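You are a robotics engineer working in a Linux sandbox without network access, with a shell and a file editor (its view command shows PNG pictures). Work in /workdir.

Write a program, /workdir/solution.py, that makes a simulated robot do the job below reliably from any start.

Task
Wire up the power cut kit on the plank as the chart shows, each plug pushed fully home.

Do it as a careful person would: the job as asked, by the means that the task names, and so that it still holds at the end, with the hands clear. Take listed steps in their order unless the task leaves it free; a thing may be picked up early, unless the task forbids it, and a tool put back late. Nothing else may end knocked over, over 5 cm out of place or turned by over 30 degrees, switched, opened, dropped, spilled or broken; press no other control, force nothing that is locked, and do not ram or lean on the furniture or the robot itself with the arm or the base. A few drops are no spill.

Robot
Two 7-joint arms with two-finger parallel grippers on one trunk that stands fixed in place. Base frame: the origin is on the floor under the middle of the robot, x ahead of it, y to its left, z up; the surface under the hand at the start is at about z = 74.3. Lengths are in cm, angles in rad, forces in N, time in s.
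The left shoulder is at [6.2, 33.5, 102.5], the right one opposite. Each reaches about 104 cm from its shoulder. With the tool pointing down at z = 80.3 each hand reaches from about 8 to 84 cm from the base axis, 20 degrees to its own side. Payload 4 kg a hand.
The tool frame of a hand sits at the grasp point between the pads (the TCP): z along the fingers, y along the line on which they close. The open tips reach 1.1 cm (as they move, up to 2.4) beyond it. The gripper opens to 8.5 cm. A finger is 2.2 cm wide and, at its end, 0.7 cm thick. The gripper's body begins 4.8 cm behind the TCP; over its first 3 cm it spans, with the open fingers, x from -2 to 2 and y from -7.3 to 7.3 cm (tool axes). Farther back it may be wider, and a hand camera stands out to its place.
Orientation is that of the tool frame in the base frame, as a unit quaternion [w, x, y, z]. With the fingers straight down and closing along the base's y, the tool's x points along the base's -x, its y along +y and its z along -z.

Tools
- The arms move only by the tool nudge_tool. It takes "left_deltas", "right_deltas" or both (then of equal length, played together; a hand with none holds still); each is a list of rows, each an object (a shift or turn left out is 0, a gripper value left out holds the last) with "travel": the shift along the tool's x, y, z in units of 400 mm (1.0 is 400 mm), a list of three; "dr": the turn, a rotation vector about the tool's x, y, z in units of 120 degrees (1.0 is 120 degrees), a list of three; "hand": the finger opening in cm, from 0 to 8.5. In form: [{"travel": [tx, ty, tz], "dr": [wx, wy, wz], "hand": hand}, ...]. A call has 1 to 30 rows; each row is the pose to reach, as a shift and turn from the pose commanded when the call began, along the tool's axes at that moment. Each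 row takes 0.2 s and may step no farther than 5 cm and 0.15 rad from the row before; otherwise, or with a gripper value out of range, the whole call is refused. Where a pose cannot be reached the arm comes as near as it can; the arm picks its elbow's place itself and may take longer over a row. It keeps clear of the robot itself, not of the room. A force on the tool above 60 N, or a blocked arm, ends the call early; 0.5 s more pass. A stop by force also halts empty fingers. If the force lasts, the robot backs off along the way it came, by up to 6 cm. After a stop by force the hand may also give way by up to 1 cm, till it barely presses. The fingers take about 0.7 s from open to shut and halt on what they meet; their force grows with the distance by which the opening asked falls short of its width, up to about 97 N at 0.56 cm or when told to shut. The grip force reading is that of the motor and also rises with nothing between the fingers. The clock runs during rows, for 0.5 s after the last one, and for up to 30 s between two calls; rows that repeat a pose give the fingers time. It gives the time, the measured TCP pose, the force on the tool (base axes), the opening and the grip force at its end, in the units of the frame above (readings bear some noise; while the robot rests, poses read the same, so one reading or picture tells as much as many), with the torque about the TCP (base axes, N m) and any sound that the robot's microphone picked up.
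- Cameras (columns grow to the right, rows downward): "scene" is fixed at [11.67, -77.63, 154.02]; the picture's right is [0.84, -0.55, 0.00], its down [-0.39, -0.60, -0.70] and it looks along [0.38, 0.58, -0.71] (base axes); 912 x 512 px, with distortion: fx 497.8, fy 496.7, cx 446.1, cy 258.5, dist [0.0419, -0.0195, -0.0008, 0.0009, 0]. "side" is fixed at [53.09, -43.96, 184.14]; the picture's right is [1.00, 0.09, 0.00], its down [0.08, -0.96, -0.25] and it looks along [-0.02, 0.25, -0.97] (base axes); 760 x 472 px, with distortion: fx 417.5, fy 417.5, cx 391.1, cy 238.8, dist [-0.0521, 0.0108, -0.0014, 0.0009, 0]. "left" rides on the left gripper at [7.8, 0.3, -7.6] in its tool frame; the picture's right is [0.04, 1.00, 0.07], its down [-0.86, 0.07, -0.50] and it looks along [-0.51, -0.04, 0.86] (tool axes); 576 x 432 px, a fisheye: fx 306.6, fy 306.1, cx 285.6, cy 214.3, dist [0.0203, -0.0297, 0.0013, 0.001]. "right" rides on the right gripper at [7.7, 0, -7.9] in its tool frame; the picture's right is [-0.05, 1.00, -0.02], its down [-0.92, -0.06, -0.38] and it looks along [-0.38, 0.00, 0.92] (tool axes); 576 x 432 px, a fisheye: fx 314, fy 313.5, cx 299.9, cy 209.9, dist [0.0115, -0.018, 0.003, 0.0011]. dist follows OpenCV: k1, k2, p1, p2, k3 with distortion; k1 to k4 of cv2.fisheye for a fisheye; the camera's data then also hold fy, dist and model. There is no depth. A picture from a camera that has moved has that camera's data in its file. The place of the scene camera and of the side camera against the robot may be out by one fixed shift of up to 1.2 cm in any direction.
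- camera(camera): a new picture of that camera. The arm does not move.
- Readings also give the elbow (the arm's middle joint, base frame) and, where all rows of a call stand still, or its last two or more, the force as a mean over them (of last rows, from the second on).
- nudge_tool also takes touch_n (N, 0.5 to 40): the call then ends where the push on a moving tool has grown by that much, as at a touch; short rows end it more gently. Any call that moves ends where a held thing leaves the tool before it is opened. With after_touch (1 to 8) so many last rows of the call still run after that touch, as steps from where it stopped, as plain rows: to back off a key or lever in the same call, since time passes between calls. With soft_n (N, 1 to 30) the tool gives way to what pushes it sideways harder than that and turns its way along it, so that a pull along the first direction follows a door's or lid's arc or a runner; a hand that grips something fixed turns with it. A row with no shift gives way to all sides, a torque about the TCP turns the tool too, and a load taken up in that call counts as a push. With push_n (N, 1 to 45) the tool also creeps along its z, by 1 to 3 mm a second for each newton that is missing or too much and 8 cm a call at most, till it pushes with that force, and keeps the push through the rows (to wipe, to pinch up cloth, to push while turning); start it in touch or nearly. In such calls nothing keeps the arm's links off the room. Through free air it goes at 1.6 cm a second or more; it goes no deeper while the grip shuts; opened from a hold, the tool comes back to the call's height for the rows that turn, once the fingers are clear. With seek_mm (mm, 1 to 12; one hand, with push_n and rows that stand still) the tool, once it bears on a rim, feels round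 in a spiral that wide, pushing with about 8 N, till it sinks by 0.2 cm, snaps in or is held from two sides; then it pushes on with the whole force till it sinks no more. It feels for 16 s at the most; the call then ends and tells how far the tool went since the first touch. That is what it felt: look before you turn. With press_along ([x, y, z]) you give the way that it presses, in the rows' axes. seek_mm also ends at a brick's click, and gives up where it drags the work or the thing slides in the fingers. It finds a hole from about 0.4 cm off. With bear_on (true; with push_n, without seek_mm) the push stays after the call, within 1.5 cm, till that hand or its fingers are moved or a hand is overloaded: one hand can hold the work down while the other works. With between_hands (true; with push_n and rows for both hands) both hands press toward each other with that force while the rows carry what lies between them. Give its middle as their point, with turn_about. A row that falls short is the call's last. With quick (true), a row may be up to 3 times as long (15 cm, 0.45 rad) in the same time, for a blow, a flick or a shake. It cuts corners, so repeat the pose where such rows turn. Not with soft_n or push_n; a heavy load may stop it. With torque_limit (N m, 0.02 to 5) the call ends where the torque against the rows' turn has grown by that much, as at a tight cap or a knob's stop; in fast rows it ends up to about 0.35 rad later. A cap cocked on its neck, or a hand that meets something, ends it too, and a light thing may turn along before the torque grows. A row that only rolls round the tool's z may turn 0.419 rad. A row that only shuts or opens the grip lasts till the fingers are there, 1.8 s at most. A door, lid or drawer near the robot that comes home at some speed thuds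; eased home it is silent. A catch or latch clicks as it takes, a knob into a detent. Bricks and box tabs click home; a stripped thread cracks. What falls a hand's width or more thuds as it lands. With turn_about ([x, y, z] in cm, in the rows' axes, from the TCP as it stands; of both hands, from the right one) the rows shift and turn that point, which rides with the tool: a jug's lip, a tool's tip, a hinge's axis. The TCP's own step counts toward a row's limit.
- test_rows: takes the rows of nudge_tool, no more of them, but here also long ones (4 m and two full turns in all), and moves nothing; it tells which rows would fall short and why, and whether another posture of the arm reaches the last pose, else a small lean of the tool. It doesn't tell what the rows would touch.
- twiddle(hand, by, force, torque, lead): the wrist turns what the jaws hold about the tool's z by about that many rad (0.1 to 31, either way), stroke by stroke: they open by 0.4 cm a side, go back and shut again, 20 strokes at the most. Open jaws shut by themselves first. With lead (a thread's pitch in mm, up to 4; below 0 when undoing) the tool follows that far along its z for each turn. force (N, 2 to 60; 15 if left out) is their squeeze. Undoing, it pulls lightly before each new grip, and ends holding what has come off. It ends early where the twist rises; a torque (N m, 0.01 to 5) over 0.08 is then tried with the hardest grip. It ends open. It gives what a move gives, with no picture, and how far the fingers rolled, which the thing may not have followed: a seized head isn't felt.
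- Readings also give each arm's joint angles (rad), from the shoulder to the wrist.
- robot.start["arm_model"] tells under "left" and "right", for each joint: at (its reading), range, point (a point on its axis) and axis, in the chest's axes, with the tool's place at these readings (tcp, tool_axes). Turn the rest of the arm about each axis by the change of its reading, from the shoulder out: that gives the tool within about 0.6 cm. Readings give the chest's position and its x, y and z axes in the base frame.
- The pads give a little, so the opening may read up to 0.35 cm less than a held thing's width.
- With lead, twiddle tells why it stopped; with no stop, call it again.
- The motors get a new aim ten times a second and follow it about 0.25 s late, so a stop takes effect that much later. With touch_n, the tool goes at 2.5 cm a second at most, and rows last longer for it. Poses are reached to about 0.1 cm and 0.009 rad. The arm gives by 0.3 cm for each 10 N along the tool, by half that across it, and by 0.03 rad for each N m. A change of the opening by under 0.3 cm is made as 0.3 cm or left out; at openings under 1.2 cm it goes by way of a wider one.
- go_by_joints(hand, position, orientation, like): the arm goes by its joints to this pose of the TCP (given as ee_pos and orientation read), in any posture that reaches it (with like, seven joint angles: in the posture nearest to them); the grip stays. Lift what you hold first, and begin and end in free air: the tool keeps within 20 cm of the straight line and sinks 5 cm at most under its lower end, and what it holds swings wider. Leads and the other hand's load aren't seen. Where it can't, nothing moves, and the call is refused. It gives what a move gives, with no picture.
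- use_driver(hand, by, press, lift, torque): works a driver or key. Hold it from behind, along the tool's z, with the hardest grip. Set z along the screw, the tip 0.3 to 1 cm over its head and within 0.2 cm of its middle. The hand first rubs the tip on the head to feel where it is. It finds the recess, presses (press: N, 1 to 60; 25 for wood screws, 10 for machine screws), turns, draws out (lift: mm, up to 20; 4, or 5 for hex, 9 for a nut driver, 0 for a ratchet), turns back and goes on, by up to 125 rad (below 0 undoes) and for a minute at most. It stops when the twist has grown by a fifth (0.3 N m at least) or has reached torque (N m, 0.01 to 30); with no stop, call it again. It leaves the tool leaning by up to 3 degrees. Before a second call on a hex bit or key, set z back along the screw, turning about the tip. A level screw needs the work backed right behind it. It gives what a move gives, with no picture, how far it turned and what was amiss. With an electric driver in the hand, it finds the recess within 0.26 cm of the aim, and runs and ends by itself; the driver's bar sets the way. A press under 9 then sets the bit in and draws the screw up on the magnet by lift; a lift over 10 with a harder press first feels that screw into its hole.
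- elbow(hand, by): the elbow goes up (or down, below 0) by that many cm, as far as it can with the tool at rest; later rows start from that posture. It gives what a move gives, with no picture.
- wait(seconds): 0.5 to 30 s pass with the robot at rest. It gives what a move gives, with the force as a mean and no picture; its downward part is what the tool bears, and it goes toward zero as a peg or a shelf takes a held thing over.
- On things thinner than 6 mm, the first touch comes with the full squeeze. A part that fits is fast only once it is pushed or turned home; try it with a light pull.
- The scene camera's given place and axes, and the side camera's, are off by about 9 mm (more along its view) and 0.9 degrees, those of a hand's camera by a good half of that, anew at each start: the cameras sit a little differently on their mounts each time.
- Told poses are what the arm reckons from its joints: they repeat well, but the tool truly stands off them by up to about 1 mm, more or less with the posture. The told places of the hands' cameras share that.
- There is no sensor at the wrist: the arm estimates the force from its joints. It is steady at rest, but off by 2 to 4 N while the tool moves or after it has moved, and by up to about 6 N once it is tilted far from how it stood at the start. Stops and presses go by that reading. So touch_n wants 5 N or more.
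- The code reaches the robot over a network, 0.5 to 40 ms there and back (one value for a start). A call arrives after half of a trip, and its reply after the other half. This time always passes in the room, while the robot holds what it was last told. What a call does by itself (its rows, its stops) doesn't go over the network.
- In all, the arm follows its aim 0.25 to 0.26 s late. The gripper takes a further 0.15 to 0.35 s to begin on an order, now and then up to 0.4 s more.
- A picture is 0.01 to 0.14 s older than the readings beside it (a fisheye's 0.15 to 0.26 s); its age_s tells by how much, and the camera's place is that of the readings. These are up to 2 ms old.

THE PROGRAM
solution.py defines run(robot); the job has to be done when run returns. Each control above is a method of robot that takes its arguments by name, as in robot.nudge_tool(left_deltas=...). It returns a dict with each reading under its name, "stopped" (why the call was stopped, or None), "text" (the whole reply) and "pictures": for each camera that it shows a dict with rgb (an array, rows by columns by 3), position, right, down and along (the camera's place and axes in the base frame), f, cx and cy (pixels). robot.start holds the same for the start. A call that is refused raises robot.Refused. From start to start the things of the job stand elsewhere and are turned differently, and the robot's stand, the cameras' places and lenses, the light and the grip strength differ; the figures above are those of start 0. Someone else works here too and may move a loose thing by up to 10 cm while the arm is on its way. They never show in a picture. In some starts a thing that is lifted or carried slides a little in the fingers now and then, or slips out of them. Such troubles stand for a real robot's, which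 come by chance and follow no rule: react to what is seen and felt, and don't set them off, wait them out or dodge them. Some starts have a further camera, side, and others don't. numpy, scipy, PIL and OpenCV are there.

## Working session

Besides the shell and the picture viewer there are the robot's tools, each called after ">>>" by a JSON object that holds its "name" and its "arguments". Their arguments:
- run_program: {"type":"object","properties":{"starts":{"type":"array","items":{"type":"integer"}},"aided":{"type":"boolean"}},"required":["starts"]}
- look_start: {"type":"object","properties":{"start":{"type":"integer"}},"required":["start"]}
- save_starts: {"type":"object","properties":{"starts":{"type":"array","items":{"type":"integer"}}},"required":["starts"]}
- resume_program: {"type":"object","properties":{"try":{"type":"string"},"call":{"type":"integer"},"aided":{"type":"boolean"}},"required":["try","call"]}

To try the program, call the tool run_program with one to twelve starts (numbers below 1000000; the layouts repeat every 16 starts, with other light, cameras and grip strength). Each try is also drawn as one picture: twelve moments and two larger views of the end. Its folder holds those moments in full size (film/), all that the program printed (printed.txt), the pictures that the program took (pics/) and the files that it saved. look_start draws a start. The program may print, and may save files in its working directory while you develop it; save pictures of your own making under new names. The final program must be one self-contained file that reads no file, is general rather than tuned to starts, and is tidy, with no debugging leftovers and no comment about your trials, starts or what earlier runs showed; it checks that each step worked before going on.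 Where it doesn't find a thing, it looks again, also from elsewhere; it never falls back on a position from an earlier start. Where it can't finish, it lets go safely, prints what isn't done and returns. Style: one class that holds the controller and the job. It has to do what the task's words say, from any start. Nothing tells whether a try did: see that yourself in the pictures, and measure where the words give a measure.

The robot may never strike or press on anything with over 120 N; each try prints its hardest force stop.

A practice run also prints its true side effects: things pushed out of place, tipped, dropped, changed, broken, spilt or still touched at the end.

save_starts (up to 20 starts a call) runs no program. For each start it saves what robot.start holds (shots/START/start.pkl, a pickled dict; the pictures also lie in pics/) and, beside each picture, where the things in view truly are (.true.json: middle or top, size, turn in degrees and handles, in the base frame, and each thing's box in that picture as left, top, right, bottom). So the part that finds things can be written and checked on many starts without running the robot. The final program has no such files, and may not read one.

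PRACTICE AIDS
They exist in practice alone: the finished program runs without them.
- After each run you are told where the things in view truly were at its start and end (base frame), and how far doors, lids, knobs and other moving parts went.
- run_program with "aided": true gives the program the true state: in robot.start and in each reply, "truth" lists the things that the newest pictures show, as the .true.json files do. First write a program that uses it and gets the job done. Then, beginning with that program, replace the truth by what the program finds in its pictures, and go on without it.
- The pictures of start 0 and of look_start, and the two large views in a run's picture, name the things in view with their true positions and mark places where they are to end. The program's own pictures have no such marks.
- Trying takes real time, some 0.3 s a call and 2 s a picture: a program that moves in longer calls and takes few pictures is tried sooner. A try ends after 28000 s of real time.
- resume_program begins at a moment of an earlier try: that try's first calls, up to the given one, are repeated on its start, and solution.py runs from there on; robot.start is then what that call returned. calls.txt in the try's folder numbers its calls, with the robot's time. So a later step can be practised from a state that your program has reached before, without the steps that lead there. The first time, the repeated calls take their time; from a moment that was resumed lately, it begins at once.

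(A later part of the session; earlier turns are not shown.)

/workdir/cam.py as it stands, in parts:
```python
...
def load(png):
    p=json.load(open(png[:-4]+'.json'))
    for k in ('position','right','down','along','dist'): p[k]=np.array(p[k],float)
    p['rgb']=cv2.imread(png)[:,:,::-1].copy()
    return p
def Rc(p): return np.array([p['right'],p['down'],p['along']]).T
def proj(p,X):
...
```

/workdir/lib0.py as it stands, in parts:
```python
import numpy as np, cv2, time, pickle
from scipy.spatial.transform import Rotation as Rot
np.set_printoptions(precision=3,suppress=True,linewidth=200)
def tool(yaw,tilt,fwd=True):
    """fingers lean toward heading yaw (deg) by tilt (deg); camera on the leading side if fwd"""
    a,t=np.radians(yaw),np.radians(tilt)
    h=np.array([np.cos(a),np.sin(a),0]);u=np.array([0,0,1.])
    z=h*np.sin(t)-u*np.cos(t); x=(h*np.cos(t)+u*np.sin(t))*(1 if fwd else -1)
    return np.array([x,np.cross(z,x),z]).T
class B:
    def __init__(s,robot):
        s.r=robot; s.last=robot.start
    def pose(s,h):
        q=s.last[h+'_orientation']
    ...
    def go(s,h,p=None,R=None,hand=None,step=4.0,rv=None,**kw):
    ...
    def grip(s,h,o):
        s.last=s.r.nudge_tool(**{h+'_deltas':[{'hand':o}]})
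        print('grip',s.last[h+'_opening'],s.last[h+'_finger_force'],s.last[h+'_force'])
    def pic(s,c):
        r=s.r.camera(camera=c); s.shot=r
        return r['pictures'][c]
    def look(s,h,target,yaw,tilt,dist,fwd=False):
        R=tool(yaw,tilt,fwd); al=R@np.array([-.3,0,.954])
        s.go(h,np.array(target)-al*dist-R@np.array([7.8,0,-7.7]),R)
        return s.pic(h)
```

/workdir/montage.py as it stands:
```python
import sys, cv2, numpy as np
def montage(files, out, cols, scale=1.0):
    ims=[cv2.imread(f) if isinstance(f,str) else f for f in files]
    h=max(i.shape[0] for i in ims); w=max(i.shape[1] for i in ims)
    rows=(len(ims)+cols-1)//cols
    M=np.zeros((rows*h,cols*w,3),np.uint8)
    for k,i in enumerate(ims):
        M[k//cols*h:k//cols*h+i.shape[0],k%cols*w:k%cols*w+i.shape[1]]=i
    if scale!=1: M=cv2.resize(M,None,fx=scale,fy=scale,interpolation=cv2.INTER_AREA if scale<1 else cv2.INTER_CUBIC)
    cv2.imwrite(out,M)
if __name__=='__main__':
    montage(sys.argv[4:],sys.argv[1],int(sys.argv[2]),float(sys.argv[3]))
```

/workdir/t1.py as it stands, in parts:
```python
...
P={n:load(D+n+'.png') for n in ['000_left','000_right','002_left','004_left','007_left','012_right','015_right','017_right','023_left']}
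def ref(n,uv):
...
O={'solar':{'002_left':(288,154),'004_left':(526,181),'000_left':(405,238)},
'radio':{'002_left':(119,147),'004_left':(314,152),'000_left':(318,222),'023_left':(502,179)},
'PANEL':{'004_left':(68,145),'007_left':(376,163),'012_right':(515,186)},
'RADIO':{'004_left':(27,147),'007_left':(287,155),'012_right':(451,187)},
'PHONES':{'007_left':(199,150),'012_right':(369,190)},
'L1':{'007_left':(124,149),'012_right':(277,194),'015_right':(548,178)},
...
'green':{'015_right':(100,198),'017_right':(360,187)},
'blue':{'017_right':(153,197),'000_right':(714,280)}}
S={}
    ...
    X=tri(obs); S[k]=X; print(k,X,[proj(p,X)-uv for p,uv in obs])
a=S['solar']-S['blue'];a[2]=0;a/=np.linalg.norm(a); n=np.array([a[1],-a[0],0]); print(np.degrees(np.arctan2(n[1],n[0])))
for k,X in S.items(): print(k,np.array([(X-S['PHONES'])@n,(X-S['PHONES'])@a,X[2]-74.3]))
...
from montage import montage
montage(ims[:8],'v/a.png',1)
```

View /workdir/v/a.png

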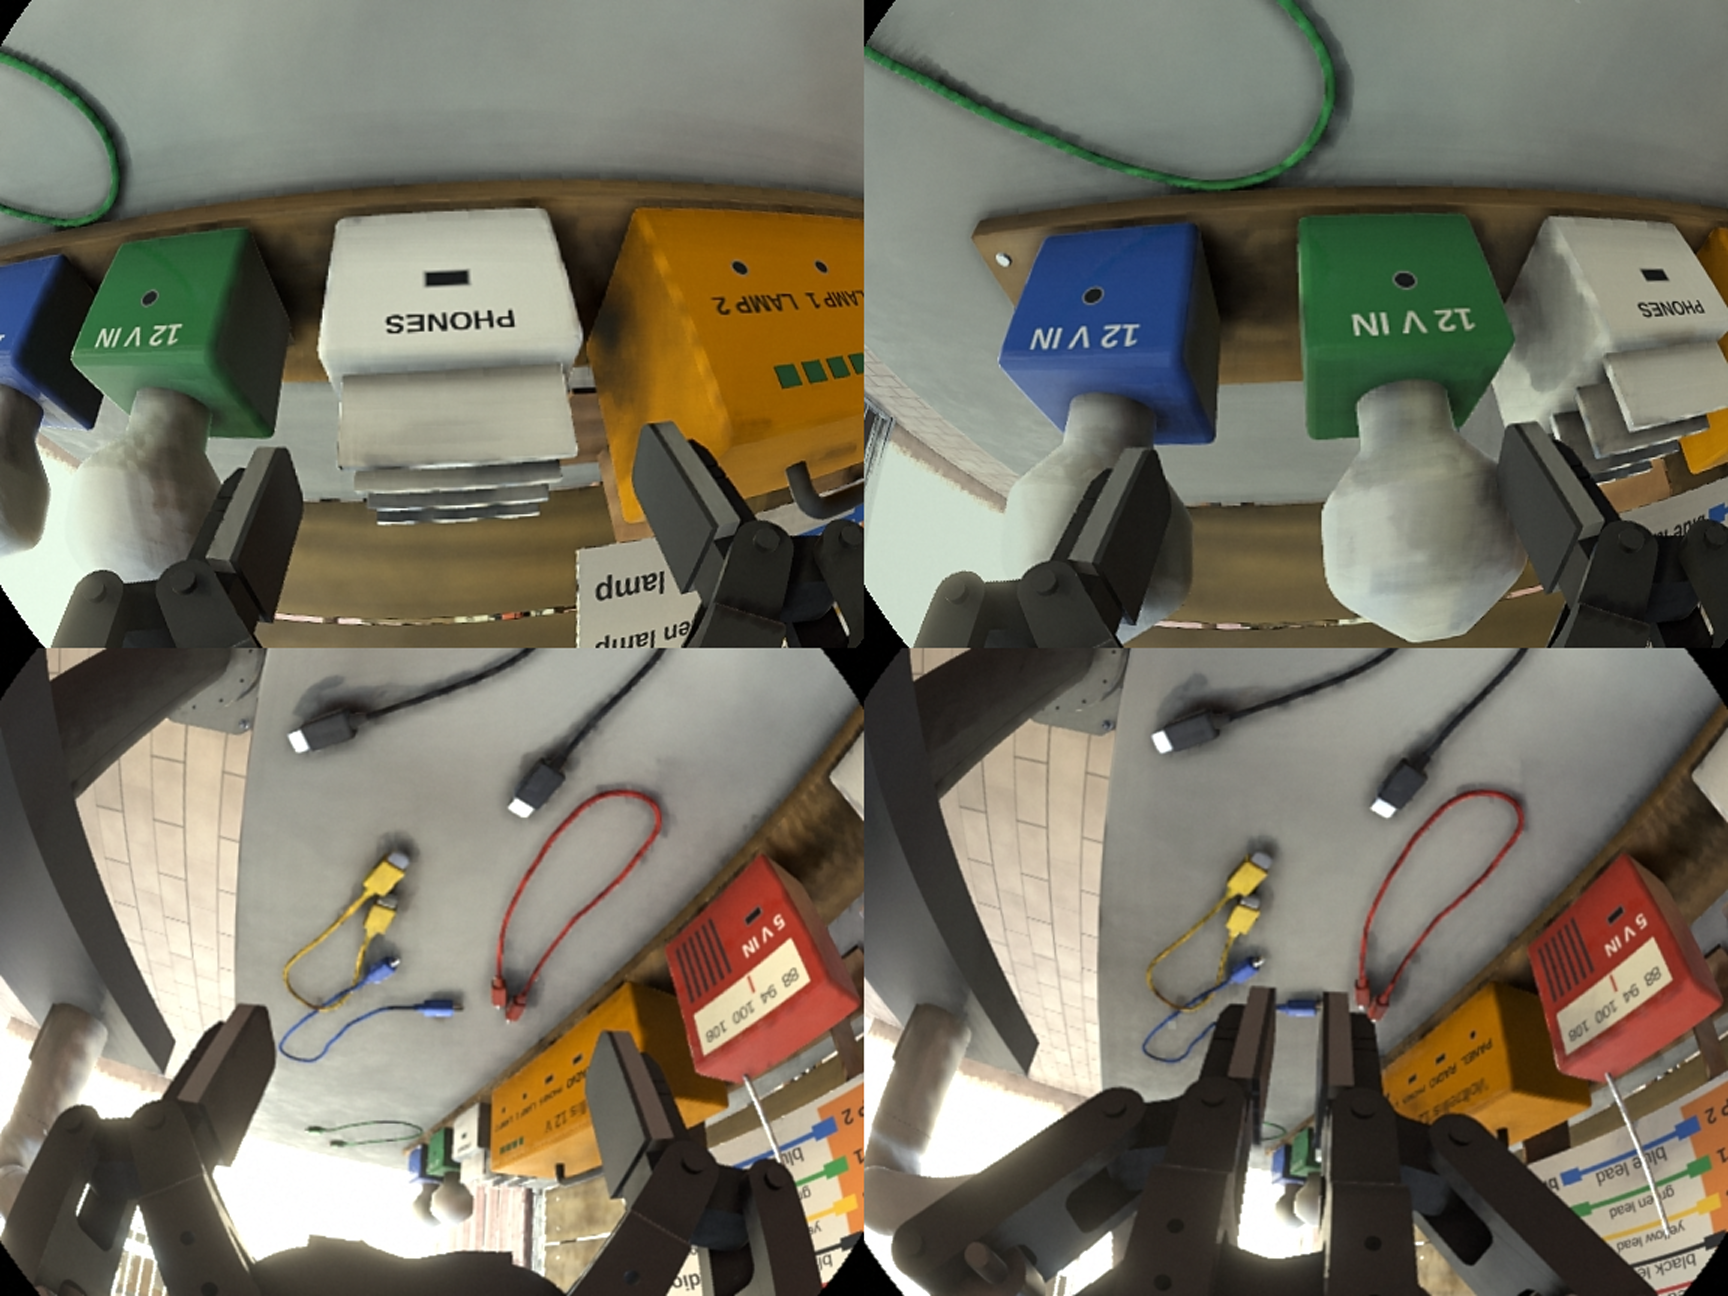

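```bash
cd /workdir; sed -i 's/(714,280)/(138,280)/' t1.py; python3 - <<'E'
s=open('t1.py').read()
s=s.replace("a=S['solar']-S['blue']","""
from scipy.spatial.transform import Rotation as Rot
OB=[(k,n,ref(n,uv)) for k,o in O.items() for n,uv in o.items() if n!='017_right' or k=='blue']
K=list(S)
def fix(n,x):
    p=dict(P[n]); e=x[:6] if 'left' in n else x[6:12]; R=Rc(p)
    p['position']=p['position']+R@e[:3]; R=R@Rot.from_rotvec(e[3:]).as_matrix(); p['right'],p['down'],p['along']=R.T; return p
def res(x):
    return np.r_[np.concatenate([proj(fix(n,x),x[12+3*K.index(k):][:3])-uv for k,n,uv in OB])/0.7,x[:12]/np.tile([.3,.3,.3,.006,.006,.006],2)]
r=least_squares(res,np.r_[np.zeros(12),np.concatenate([S[k] for k in K])]); print(r.x[:12]*np.tile([1,1,1,57,57,57],2),r.fun)
S={k:r.x[12+3*i:][:3] for i,k in enumerate(K)}; P={n:fix(n,r.x) for n in P}; print(S)
a=S['solar']-S['blue']""").replace("ims[:8],'v/a.png',1","ims[:8],'v/a.png',1,0.9")
open('t1.py','w').write(s)
E
python3 t1.py | tail -32
```

```text
solar [70.76 24.11 78.59] [array([-1.17, -1.16]), array([ 1.24, -2.6 ]), array([-0.03,  1.75])]
radio [68.7  10.87 78.61] [array([ 1.4 , -0.51]), array([ 2.57, -2.12]), array([0.51, 1.69]), array([-2.85,  2.14])]
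PANEL [66.25 -3.83 79.12] [array([-1.43,  2.83]), array([3.85, 3.11]), array([-3.01, -5.31])]
RADIO [65.57 -8.19 79.13] [array([-1.22,  2.82]), array([3.43, 2.94]), array([-2.73, -6.13])]
PHONES [ 64.68 -12.54  79.45] [array([-0.26,  4.74]), array([-0.23, -4.93])]
L1 [ 64.29 -16.97  79.28] [array([0.82, 5.29]), array([-1.7 , -4.06]), array([ 0.45, -1.54])]
L2 [ 63.65 -21.38  79.27] [array([0.42, 4.93]), array([-0.97, -3.75]), array([ 0.17, -2.08])]
dock [ 62.26 -31.86  79.21] [array([ 0.68, -2.26]), array([-1.96, -1.68]), array([1.1 , 3.65])]
green [ 60.76 -42.5   79.09] [array([-0.15, -2.46]), array([0.07, 2.77])]
blue [ 60.39 -53.6   77.9 ] [array([ 2.67, -0.25]), array([-0.83, -0.17])]
[ 0.2   0.3  -0.08 -0.64 -0.06 -0.03 -0.08 -0.04  0.09  0.03 -0.26  0.22] [-0.23 -0.05  0.13 -0.36  0.24  1.01  0.2  -0.31  0.26  0.21 -0.55 -0.08
 -0.26  0.25 -0.05  0.57  0.13 -0.06 -0.14 -0.44  0.13  0.81 -0.08 -0.22
  0.07 -0.38  0.   -0.03  0.    0.03  0.15 -0.38 -0.19 -0.26  0.15  0.75
 -0.18 -0.49  0.14  0.05 -0.05  0.36  0.03  0.27 -0.01 -0.2  -0.    0.
  0.12 -0.01 -0.4  -0.05  0.66  0.98 -0.26 -1.87 -0.17 -0.08 -0.26 -0.12
  0.32  0.1  -0.75  0.64]
{'solar': array([71.22, 24.33, 78.99]), 'radio': array([69.03, 10.93, 79.07]), 'PANEL': array([66.56, -3.79, 79.24]), 'RADIO': array([65.88, -8.21, 79.25]), 'PHONES': array([ 65.25, -12.65,  79.22]), 'L1': array([ 64.55, -17.1 ,  79.22]), 'L2': array([ 63.85, -21.55,  79.24]), 'dock': array([ 62.18, -31.9 ,  79.33]), 'green': array([ 135.  , -140.55,   -0.09]), 'blue': array([ 60.08, -53.68,  78.06])}
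-8.12611823586343
solar [ 0.67 37.45  4.69]
radio [ 0.41 23.88  4.77]
PANEL [0.04 8.95 4.94]
RADIO [-0.01  4.49  4.95]
PHONES [0.   0.   4.92]
L1 [-0.07 -4.5   4.92]
L2 [-0.14 -9.01  4.94]
dock [ -0.33 -19.49   5.03]
green [  87.12 -116.76  -74.39]
blue [  0.67 -41.35   3.76]
```

View /workdir/v/a.png

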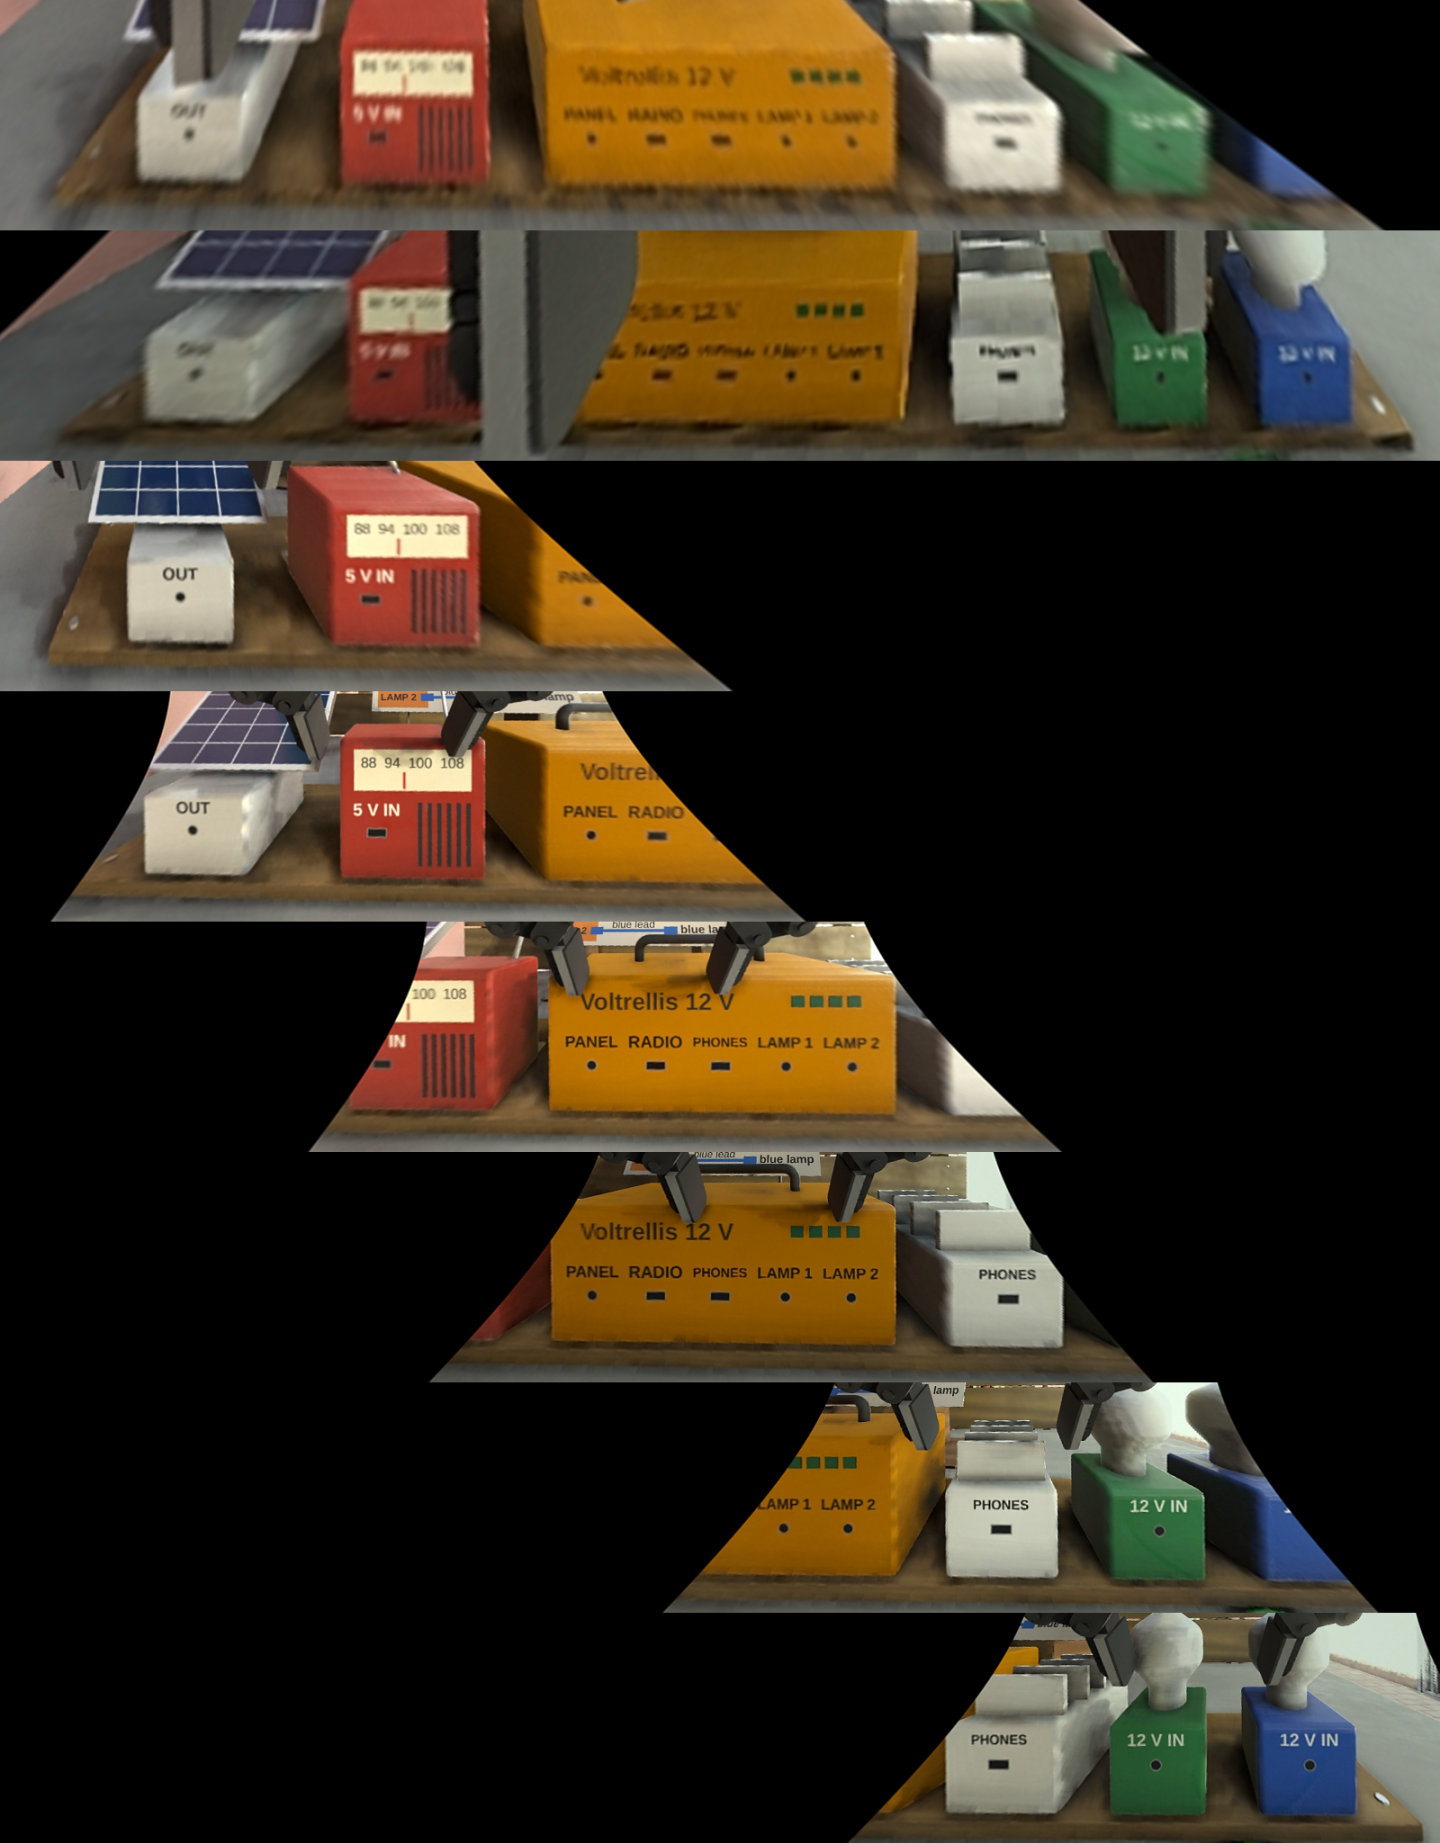

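```bash
cd /workdir; cat >> lib0.py <<'E'
    def fk(s,h,q):
        m=s.r.start['arm_model'][h] if 'arm_model' in s.r.start else MODEL[h]
        R=np.eye(3);t=np.array(s.r.start['chest position'],float);P=[];A=[]
        for i in range(7):
            a=np.array(m['axis'][i]);p=np.array(m['point'][i])
            P.append(R@p+t);A.append(R@a)
            Q=cv2.Rodrigues(a*(q[i]-m['at'][i]))[0]
            t=t+R@(p-Q@p);R=R@Q
        return R@m['tcp']+t,R@np.array(m['tool_axes']).T,np.array(P),np.array(A)
    def ik(s,h,p,R,q=None):
        q=np.array(q if q is not None else ([0,.6,-.3,1.5,.2,1,0] if h=='left' else [2.5,-.6,2.2,1.7,.5,1.,0]),float)
        for _ in range(60):
            t,Q,P,A=s.fk(h,q); e=np.r_[(p-t)/30,Rot.from_matrix(R@Q.T).as_rotvec()]
            J=np.vstack([np.cross(A,t-P).T/30,A.T]); d=J.T@np.linalg.solve(J@J.T+1e-3*np.eye(6),e)
            q+=d*min(1,.3/np.abs(d).max())
        return q
    def jump(s,h,p,R):
        q=s.ik(h,np.array(p),R); x,y,z,w=Rot.from_matrix(R).as_quat()
        s.last=s.r.go_by_joints(hand=h,position=list(map(float,p)),orientation=[w,x,y,z],like=list(q))
        print('jump',q,s.last[h+'_joint angles'],s.last['stopped'],s.last['clock'])
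    def extra(s):
        print({k:v for k,v in s.last.items() if not k.startswith(('left_','right_','chest','text','pict','truth'))})
MODEL=None
E
python3 - <<'E'
import pickle
s=pickle.load(open('/workdir/shots/0/start.pkl','rb'))
open('/workdir/lib0.py','a').write('MODEL=%r\n'%s['arm_model'])
for i in range(16):
    s=pickle.load(open(f'/workdir/shots/{i}/start.pkl','rb')); print(s['left_joint angles'],s['right_joint angles'],s['chest position'])
E
cat > e2.py <<'E'
def run(robot):
    b=B(robot); t=time.time()
    b.jump('left',[50,15,100],tool(-60,10))
    b.jump('right',[45,-30,105],tool(45,10))
    b.look('left',[54.5,12.3,74.8],-107,25,18,True)
    d=np.array([np.cos(np.radians(-107)),np.sin(np.radians(-107)),0])
    R=tool(-107,30)
    c=np.array([54.5,12.3,74.3])
    p=c-d*1.3+[0,0,2.63]
    b.go('left',p+[0,0,3],R,hand=3.0); b.grip('left',3.0); b.pic('left')
    b.go('left',p+[0,0,-1],R,step=.2,touch_n=6); b.extra()
    b.go('left',p+[0,0,.12],R); b.pic('left')
    b.grip('left',0); b.pic('left')
    b.go('left',p+[0,0,7],R,step=2); b.pic('left')
    print([t for t in b.shot['truth'] if t['name']=='black plug'])
    S=np.array([65.88,-8.21,79.25]); a=np.radians(-8.7); n=np.array([np.cos(a),np.sin(a),0])
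    R=tool(-8.7,30); off=n*3.5-[0,0,2.25]
    b.go('left',S-off-n*4+[0,0,2],R,step=2); b.pic('scene')
    b.go('left',S-off-n*2,R); b.pic('left')
    print([t for t in b.shot['truth'] if t['name']=='black plug'])
    R2=tool(60,55); al=R2@np.array([-.1,0,1])
    b.go('right',S-n*2-al*26-R2@np.array([7.8,0,-7.7]),R2); b.pic('right'); b.pic('scene')
    b.go('left',S-off-n*.5,R); b.pic('right'); b.pic('left')
    for k in range(12):
        b.go('left',S-off+n*(-.2+.2*k),R); b.extra()
        if np.linalg.norm(b.last['left_force'])>35: break
    b.pic('right'); b.pic('left')
    print([t for t in b.shot['truth'] if t['name']=='black plug'])
    print(time.time()-t)
E
cat lib0.py e2.py > solution.py
```

```text
[0.302, 0.607, -0.407, 0.974, 0.227, 1.597, 2.506] [2.14, -0.391, 1.438, 1.599, 0.389, 1.595, 2.44] [-0.02, 0.01, 102.47]
[0.433, 0.239, 1.028, 1.573, -0.206, 1.445, -2.532] [0.817, 0.38, 0.0, 1.395, 0.0, 1.365, 2.323] [0.01, 0.0, 102.49]
[0.387, 0.396, -0.307, 1.131, 0.117, 1.63, 2.477] [-0.897, 0.604, -1.562, 1.576, 0.602, 1.56, 2.47] [0.0, -0.0, 102.47]
[0.482, 0.188, -0.232, 1.34, 0.044, 1.616, 2.431] [-0.534, 0.527, -1.18, 1.449, 0.485, 1.485, 2.505] [-0.0, 0.0, 102.48]
[-0.215, 0.45, -0.738, 1.4, 0.302, 1.407, 2.62] [-0.689, 0.552, -1.389, 1.428, 0.543, 1.599, 2.489] [-0.02, 0.01, 102.49]
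[-0.15, 0.22, -0.668, 1.4, 0.136, 1.566, 2.635] [-0.314, 0.335, -0.965, 1.548, 0.278, 1.405, 2.471] [0.01, 0.01, 102.47]
[-0.857, 0.639, -1.609, 1.536, 0.642, 1.625, 2.419] [-0.134, 0.332, -0.778, 1.524, 0.234, 1.382, 2.482] [0.0, 0.0, 102.48]
[1.089, 0.319, 1.635, 1.422, -0.321, 1.73, -2.644] [0.726, 0.286, -0.037, 1.264, 0.009, 1.592, 2.381] [-0.0, 0.01, 102.48]
[2.042, -0.49, 1.552, 1.637, 0.494, 1.522, 2.621] [0.394, 0.398, -0.297, 1.176, 0.113, 1.583, 2.473] [-0.01, -0.01, 102.48]
[-0.147, 0.494, -0.742, 1.344, 0.33, 1.426, 2.56] [-0.869, 0.393, -1.613, 1.473, 0.396, 1.677, 2.44] [0.01, -0.01, 102.48]
[0.318, 0.216, 0.621, 1.606, -0.129, 1.361, -2.822] [0.391, 0.41, -0.307, 1.253, 0.12, 1.497, 2.459] [-0.01, -0.0, 102.47]
[-0.079, 0.278, -0.667, 1.445, 0.171, 1.477, 2.557] [-0.618, 0.541, -1.321, 1.389, 0.524, 1.6, 2.494] [0.0, -0.01, 102.47]
[-0.129, 0.279, -0.754, 1.29, 0.19, 1.642, 2.552] [-0.286, 0.194, -0.738, 1.58, 0.131, 1.419, 2.679] [-0.01, 0.02, 102.48]
[0.093, 0.171, -0.325, 1.368, 0.054, 1.609, 2.73] [-0.463, 0.41, -0.934, 1.459, 0.33, 1.436, 2.665] [0.0, 0.01, 102.49]
[-0.024, 0.056, -0.276, 1.475, 0.016, 1.613, 2.892] [0.464, 0.112, -0.159, 1.4, 0.017, 1.63, 2.519] [0.0, 0.02, 102.49]
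[0.45, 0.485, 0.969, 1.401, -0.398, 1.459, -2.635] [0.075, 0.321, -0.565, 1.368, 0.173, 1.501, 2.51] [-0.0, 0.0, 102.48]
```

>>> {"name": "run_program", "arguments": {"starts": [0], "aided": true}}

```text
start 0: the program ran to its end; ended at 42 s after 38 calls; force stops 0; side effects: kit black lead b is still touched; picture: runs/003_start0/film.png
truly, at the start (base frame, cm): red lead middle [59.0, 4.6, 74.6]; red plug middle [58.2, -6.4, 74.9], turned -161.0 degrees; red plug middle [60.3, -8.2, 74.9], turned -178.0 degrees; black lead middle [53.1, 20.3, 74.6]; black plug middle [43.0, 12.8, 74.8], turned 119.0 degrees; black plug middle [54.5, 12.3, 74.8], turned 163.0 degrees; yellow lead middle [43.9, -7.4, 74.6]; yellow plug middle [47.3, 3.5, 74.8], turned -25.0 degrees; yellow plug middle [47.4, -0.3, 74.8], turned -13.0 degrees; green lead middle [52.8, -50.4, 74.6]; green plug middle [42.1, -54.4, 74.9], turned 125.0 degrees; green plug middle [46.1, -60.6, 74.9], turned 123.0 degrees; blue lead middle [43.9, -18.3, 74.6]; blue plug middle [48.3, -6.3, 74.9], turned -31.0 degrees; blue plug middle [53.9, -10.2, 74.9], turned -73.0 degrees
truly, at the end (base frame, cm): red lead middle [59.0, 4.6, 74.6]; red plug middle [58.2, -6.4, 74.9], turned -161.0 degrees; red plug middle [60.3, -8.2, 74.9], turned -178.0 degrees; black lead middle [53.0, 2.3, 75.8]; black plug middle [40.0, 12.8, 74.8], turned 47.0 degrees; black plug middle [64.6, -8.1, 79.0], turned -99.0 degrees; yellow lead middle [43.9, -7.4, 74.6]; yellow plug middle [47.2, 3.5, 74.8], turned -25.0 degrees; yellow plug middle [47.4, -0.3, 74.8], turned -12.0 degrees; green lead middle [52.8, -50.4, 74.6]; green plug middle [42.1, -54.4, 74.9], turned 125.0 degrees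; green plug middle [46.1, -60.6, 74.9], turned 123.0 degrees; blue lead middle [43.9, -18.3, 74.6]; blue plug middle [48.3, -6.3, 74.9], turned -31.0 degrees; blue plug middle [53.9, -10.2, 74.9], turned -73.0 degrees; wiring chart middle [91.7, -10.1, 92.7], turned -103.0 degrees
.058, 0.955, 0.595, 1.398, -0.4, 0.466, -0.314] 1.67 t 35.8
{'stopped': None, 'clock': 35.8, "left joints allow a turn about the tool's z of": [4.363, -3.142]}
go left [63.211 -7.802 81.5  ] err [-0.391  0.012 -0.04 ] 0.78 None [-16.5, 3.8, 0.5] [1.054, 0.956, 0.593, 1.391, -0.403, 0.475, -0.319] 1.67 t 36.6
{'stopped': None, 'clock': 36.6, "left joints allow a turn about the tool's z of": [4.363, -3.142]}
go left [63.409 -7.832 81.5  ] err [-0.379  0.002 -0.09 ] 0.34 None [-22.3, 6.3, 0.9] [1.052, 0.958, 0.592, 1.396, -0.4, 0.457, -0.312] 1.64 t 37.3
{'stopped': None, 'clock': 37.3, "left joints allow a turn about the tool's z of": [4.363, -3.316]}
go left [63.606 -7.862 81.5  ] err [-0.276 -0.038 -0.09 ] 0.37 None [-26.3, 5.4, 2.3] [1.049, 0.965, 0.595, 1.375, -0.4, 0.478, -0.319] 1.64 t 38.0
{'stopped': None, 'clock': 38.0, "left joints allow a turn about the tool's z of": [4.363, -3.142], 'heard': 'snap'}
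go left [63.804 -7.892 81.5  ] err [-0.454 -0.008 -0.1  ] 0.78 None [-27.4, 4.0, 3.7] [1.045, 0.967, 0.593, 1.368, -0.398, 0.487, -0.316] 1.64 t 38.8
{'stopped': None, 'clock': 38.8, "left joints allow a turn about the tool's z of": [4.363, -3.142]}
go left [64.002 -7.923 81.5  ] err [-0.632  0.013 -0.1  ] 1.13 None [-29.7, 3.0, 5.3] [1.044, 0.97, 0.595, 1.358, -0.4, 0.503, -0.318] 1.64 t 39.5
{'stopped': None, 'clock': 39.5, "left joints allow a turn about the tool's z of": [4.363, -3.142]}
go left [64.2   -7.953 81.5  ] err [-0.79   0.023 -0.22 ] 1.43 None [-32.1, 1.0, 6.4] [1.035, 0.97, 0.588, 1.353, -0.403, 0.506, -0.314] 1.64 t 40.3
{'stopped': None, 'clock': 40.3, "left joints allow a turn about the tool's z of": [4.363, -3.142]}
go left [64.397 -7.983 81.5  ] err [-0.927  0.053 -0.27 ] 1.94 stopped in row 1 (left hand): the arm was blocked; the commanded pose is now the measured one [-4.8, 0.3, 1.8] [1.031, 0.972, 0.585, 1.342, -0.389, 0.522, -0.323] 1.64 t 41.5
{'stopped': 'stopped in row 1 (left hand): the arm was blocked; the commanded pose is now the measured one', 'clock': 41.5, "left joints allow a turn about the tool's z of": [4.363, -3.142], 'stops so far': 1, 'stopped in row 1 (left hand)': 'the arm was blocked; the commanded pose is now the measured one'}
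[{'name': 'black plug', 'centre': [40.0, 12.8, 74.8], 'size': [1.7, 1.0, 4.4], 'yaw': 47.0, 'tilt': 90, 'foot_top_z': [74.3, 75.3]}, {'name': 'black plug', 'centre': [64.6, -8.1, 79.0], 'size': [1.7, 1.0, 4.4], 'yaw': -99.0, 'tilt': 90, 'foot_top_z': [78.5, 79.5]}]
47.01666855812073
```

```bash
cd /workdir; grep -v "^{'stopped': None" runs/003_start0/printed.txt | cut -c1-290 | head -26; ls runs/003_start0/pics/*.png | xargs -n1 basename | tr '\n' ' '; python3 montage.py v/a.png 3 1 $(ls runs/003_start0/pics/*.png | grep -v -e scene -e side -e 000_)
```

```text
jump [-0.101  0.409 -0.592  1.588  0.142  1.067  0.552] [-0.093, 0.407, -0.576, 1.59, 0.129, 1.066, 0.565] None 6.4
jump [ 2.001 -0.304  1.77   1.762  0.218  1.176  0.517] [1.984, -0.321, 1.731, 1.765, 0.243, 1.18, 0.49] None 12.7
go left [56.306 18.208 82.37 ] err [ 0.004  0.072 -0.05 ] 0.41 None [-1.3, 0.8, -0.8] [-0.38, 0.979, -0.794, 1.466, 0.244, 0.948, 1.559] 8.53 t 14.7
go left [54.88  13.543 79.93 ] err [ 0.08  -0.013  0.06 ] 0.49 None [0.1, 2.1, -1.4] [-0.34, 1.044, -0.812, 1.497, 0.222, 0.862, 1.545] 3.04 t 16.2
grip 3.04 0.0 [0.1, 2.1, -1.5]
go left [54.88  13.543 75.93 ] err [ 0.03  -0.013  0.97 ] 0.14 stopped in row 19 (left hand): the force on the tool changed by as much as was asked; the commanded pose now lies on the row's line, as far along as the tool got [-1.4, 1.7, 0.7] [-0.337, 1.1, -0.792, 1.504, 0.239, 0.812, 1.562
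{'stopped': "stopped in row 19 (left hand): the force on the tool changed by as much as was asked; the commanded pose now lies on the row's line, as far along as the tool got", 'clock': 21.3, "left joints allow a turn about the tool's z of": [2.094, -5.585], 'stopped in row 19 (left hand)'
go left [54.88  13.543 77.05 ] err [-0.05   0.057 -0.03 ] 0.14 None [-0.9, 0.8, -0.7] [-0.339, 1.096, -0.792, 1.508, 0.239, 0.812, 1.562] 3.04 t 22.1
grip 1.64 96.6 [-1.1, 0.9, -0.6]
go left [54.88  13.543 83.93 ] err [-0.03   0.007  0.05 ] 0.29 None [-1.3, 0.4, -3.3] [-0.363, 0.988, -0.848, 1.482, 0.188, 0.932, 1.534] 1.64 t 25.0
[{'name': 'black plug', 'centre': [43.0, 12.8, 74.8], 'size': [1.7, 1.0, 4.4], 'yaw': 119.0, 'tilt': 90, 'foot_top_z': [74.3, 75.3]}, {'name': 'black plug', 'centre': [54.5, 12.2, 81.8], 'size': [1.7, 1.0, 4.4], 'yaw': 163.0, 'tilt': 90, 'foot_top_z': [81.3, 82.3]}]
go left [58.466 -7.076 83.5  ] err [0.024 0.046 0.   ] 0.05 None [-0.1, 0.6, -1.0] [1.154, 0.867, 0.635, 1.546, -0.396, 0.421, -0.333] 1.67 t 28.2
go left [60.443 -7.378 81.5  ] err [ 0.027 -0.102  0.05 ] 0.21 None [-1.0, -0.8, -0.8] [1.103, 0.92, 0.602, 1.489, -0.407, 0.412, -0.319] 1.67 t 29.0
[{'name': 'black plug', 'centre': [40.0, 12.8, 74.8], 'size': [1.7, 1.0, 4.4], 'yaw': 47.0, 'tilt': 90, 'foot_top_z': [74.3, 75.3]}, {'name': 'black plug', 'centre': [61.8, -7.7, 79.3], 'size': [1.7, 1.0, 4.4], 'yaw': -99.0, 'tilt': 90, 'foot_top_z': [78.8, 79.8]}]
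go right [ 54.916 -23.473  85.487] err [ 0.024  0.043 -0.027] 0.22 None [1.8, -0.3, -0.1] [2.023, -1.271, 1.892, 2.105, 0.929, 0.222, 0.6] 8.53 t 31.0
go left [61.926 -7.605 81.5  ] err [-0.046 -0.005  0.02 ] 0.28 None [-0.1, 0.3, -1.5] [1.079, 0.939, 0.599, 1.447, -0.405, 0.426, -0.316] 1.67 t 32.0
go left [62.223 -7.65  81.5  ] err [ 0.067 -0.06  -0.02 ] 0.41 None [-1.9, 0.5, -0.9] [1.075, 0.949, 0.606, 1.419, -0.405, 0.456, -0.328] 1.67 t 32.9
go left [62.42  -7.681 81.5  ] err [-0.04  -0.029  0.09 ] 0.46 None [0.1, 0.8, -0.9] [1.077, 0.949, 0.607, 1.419, -0.398, 0.452, -0.321] 1.67 t 33.6
go left [62.618 -7.711 81.5  ] err [-0.088  0.071 -0.07 ] 0.4 None [-2.3, 0.1, -0.9] [1.063, 0.948, 0.592, 1.426, -0.405, 0.435, -0.311] 1.67 t 34.4
go left [62.816 -7.741 81.5  ] err [-0.216  0.021 -0.05 ] 0.52 None [-6.8, 1.3, 0.2] [1.063, 0.953, 0.597, 1.408, -0.405, 0.459, -0.321] 1.67 t 35.1
go left [63.013 -7.771 81.5  ] err [-0.233  0.001 -0.06 ] 0.52 None [-10.5, 2.6, -0.6] [1.058, 0.955, 0.595, 1.398, -0.4, 0.466, -0.314] 1.67 t 35.8
go left [63.211 -7.802 81.5  ] err [-0.391  0.012 -0.04 ] 0.78 None [-16.5, 3.8, 0.5] [1.054, 0.956, 0.593, 1.391, -0.403, 0.475, -0.319] 1.67 t 36.6
go left [63.409 -7.832 81.5  ] err [-0.379  0.002 -0.09 ] 0.34 None [-22.3, 6.3, 0.9] [1.052, 0.958, 0.592, 1.396, -0.4, 0.457, -0.312] 1.64 t 37.3
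go left [63.606 -7.862 81.5  ] err [-0.276 -0.038 -0.09 ] 0.37 None [-26.3, 5.4, 2.3] [1.049, 0.965, 0.595, 1.375, -0.4, 0.478, -0.319] 1.64 t 38.0
go left [63.804 -7.892 81.5  ] err [-0.454 -0.008 -0.1  ] 0.78 None [-27.4, 4.0, 3.7] [1.045, 0.967, 0.593, 1.368, -0.398, 0.487, -0.316] 1.64 t 38.8
go left [64.002 -7.923 81.5  ] err [-0.632  0.013 -0.1  ] 1.13 None [-29.7, 3.0, 5.3] [1.044, 0.97, 0.595, 1.358, -0.4, 0.503, -0.318] 1.64 t 39.5
000_left.png 000_right.png 000_scene.png 000_side.png 006_left.png 009_left.png 013_left.png 015_left.png 017_left.png 020_scene.png 022_left.png 024_right.png 025_scene.png 027_right.png 028_left.png 042_right.png 043_left.png 
```

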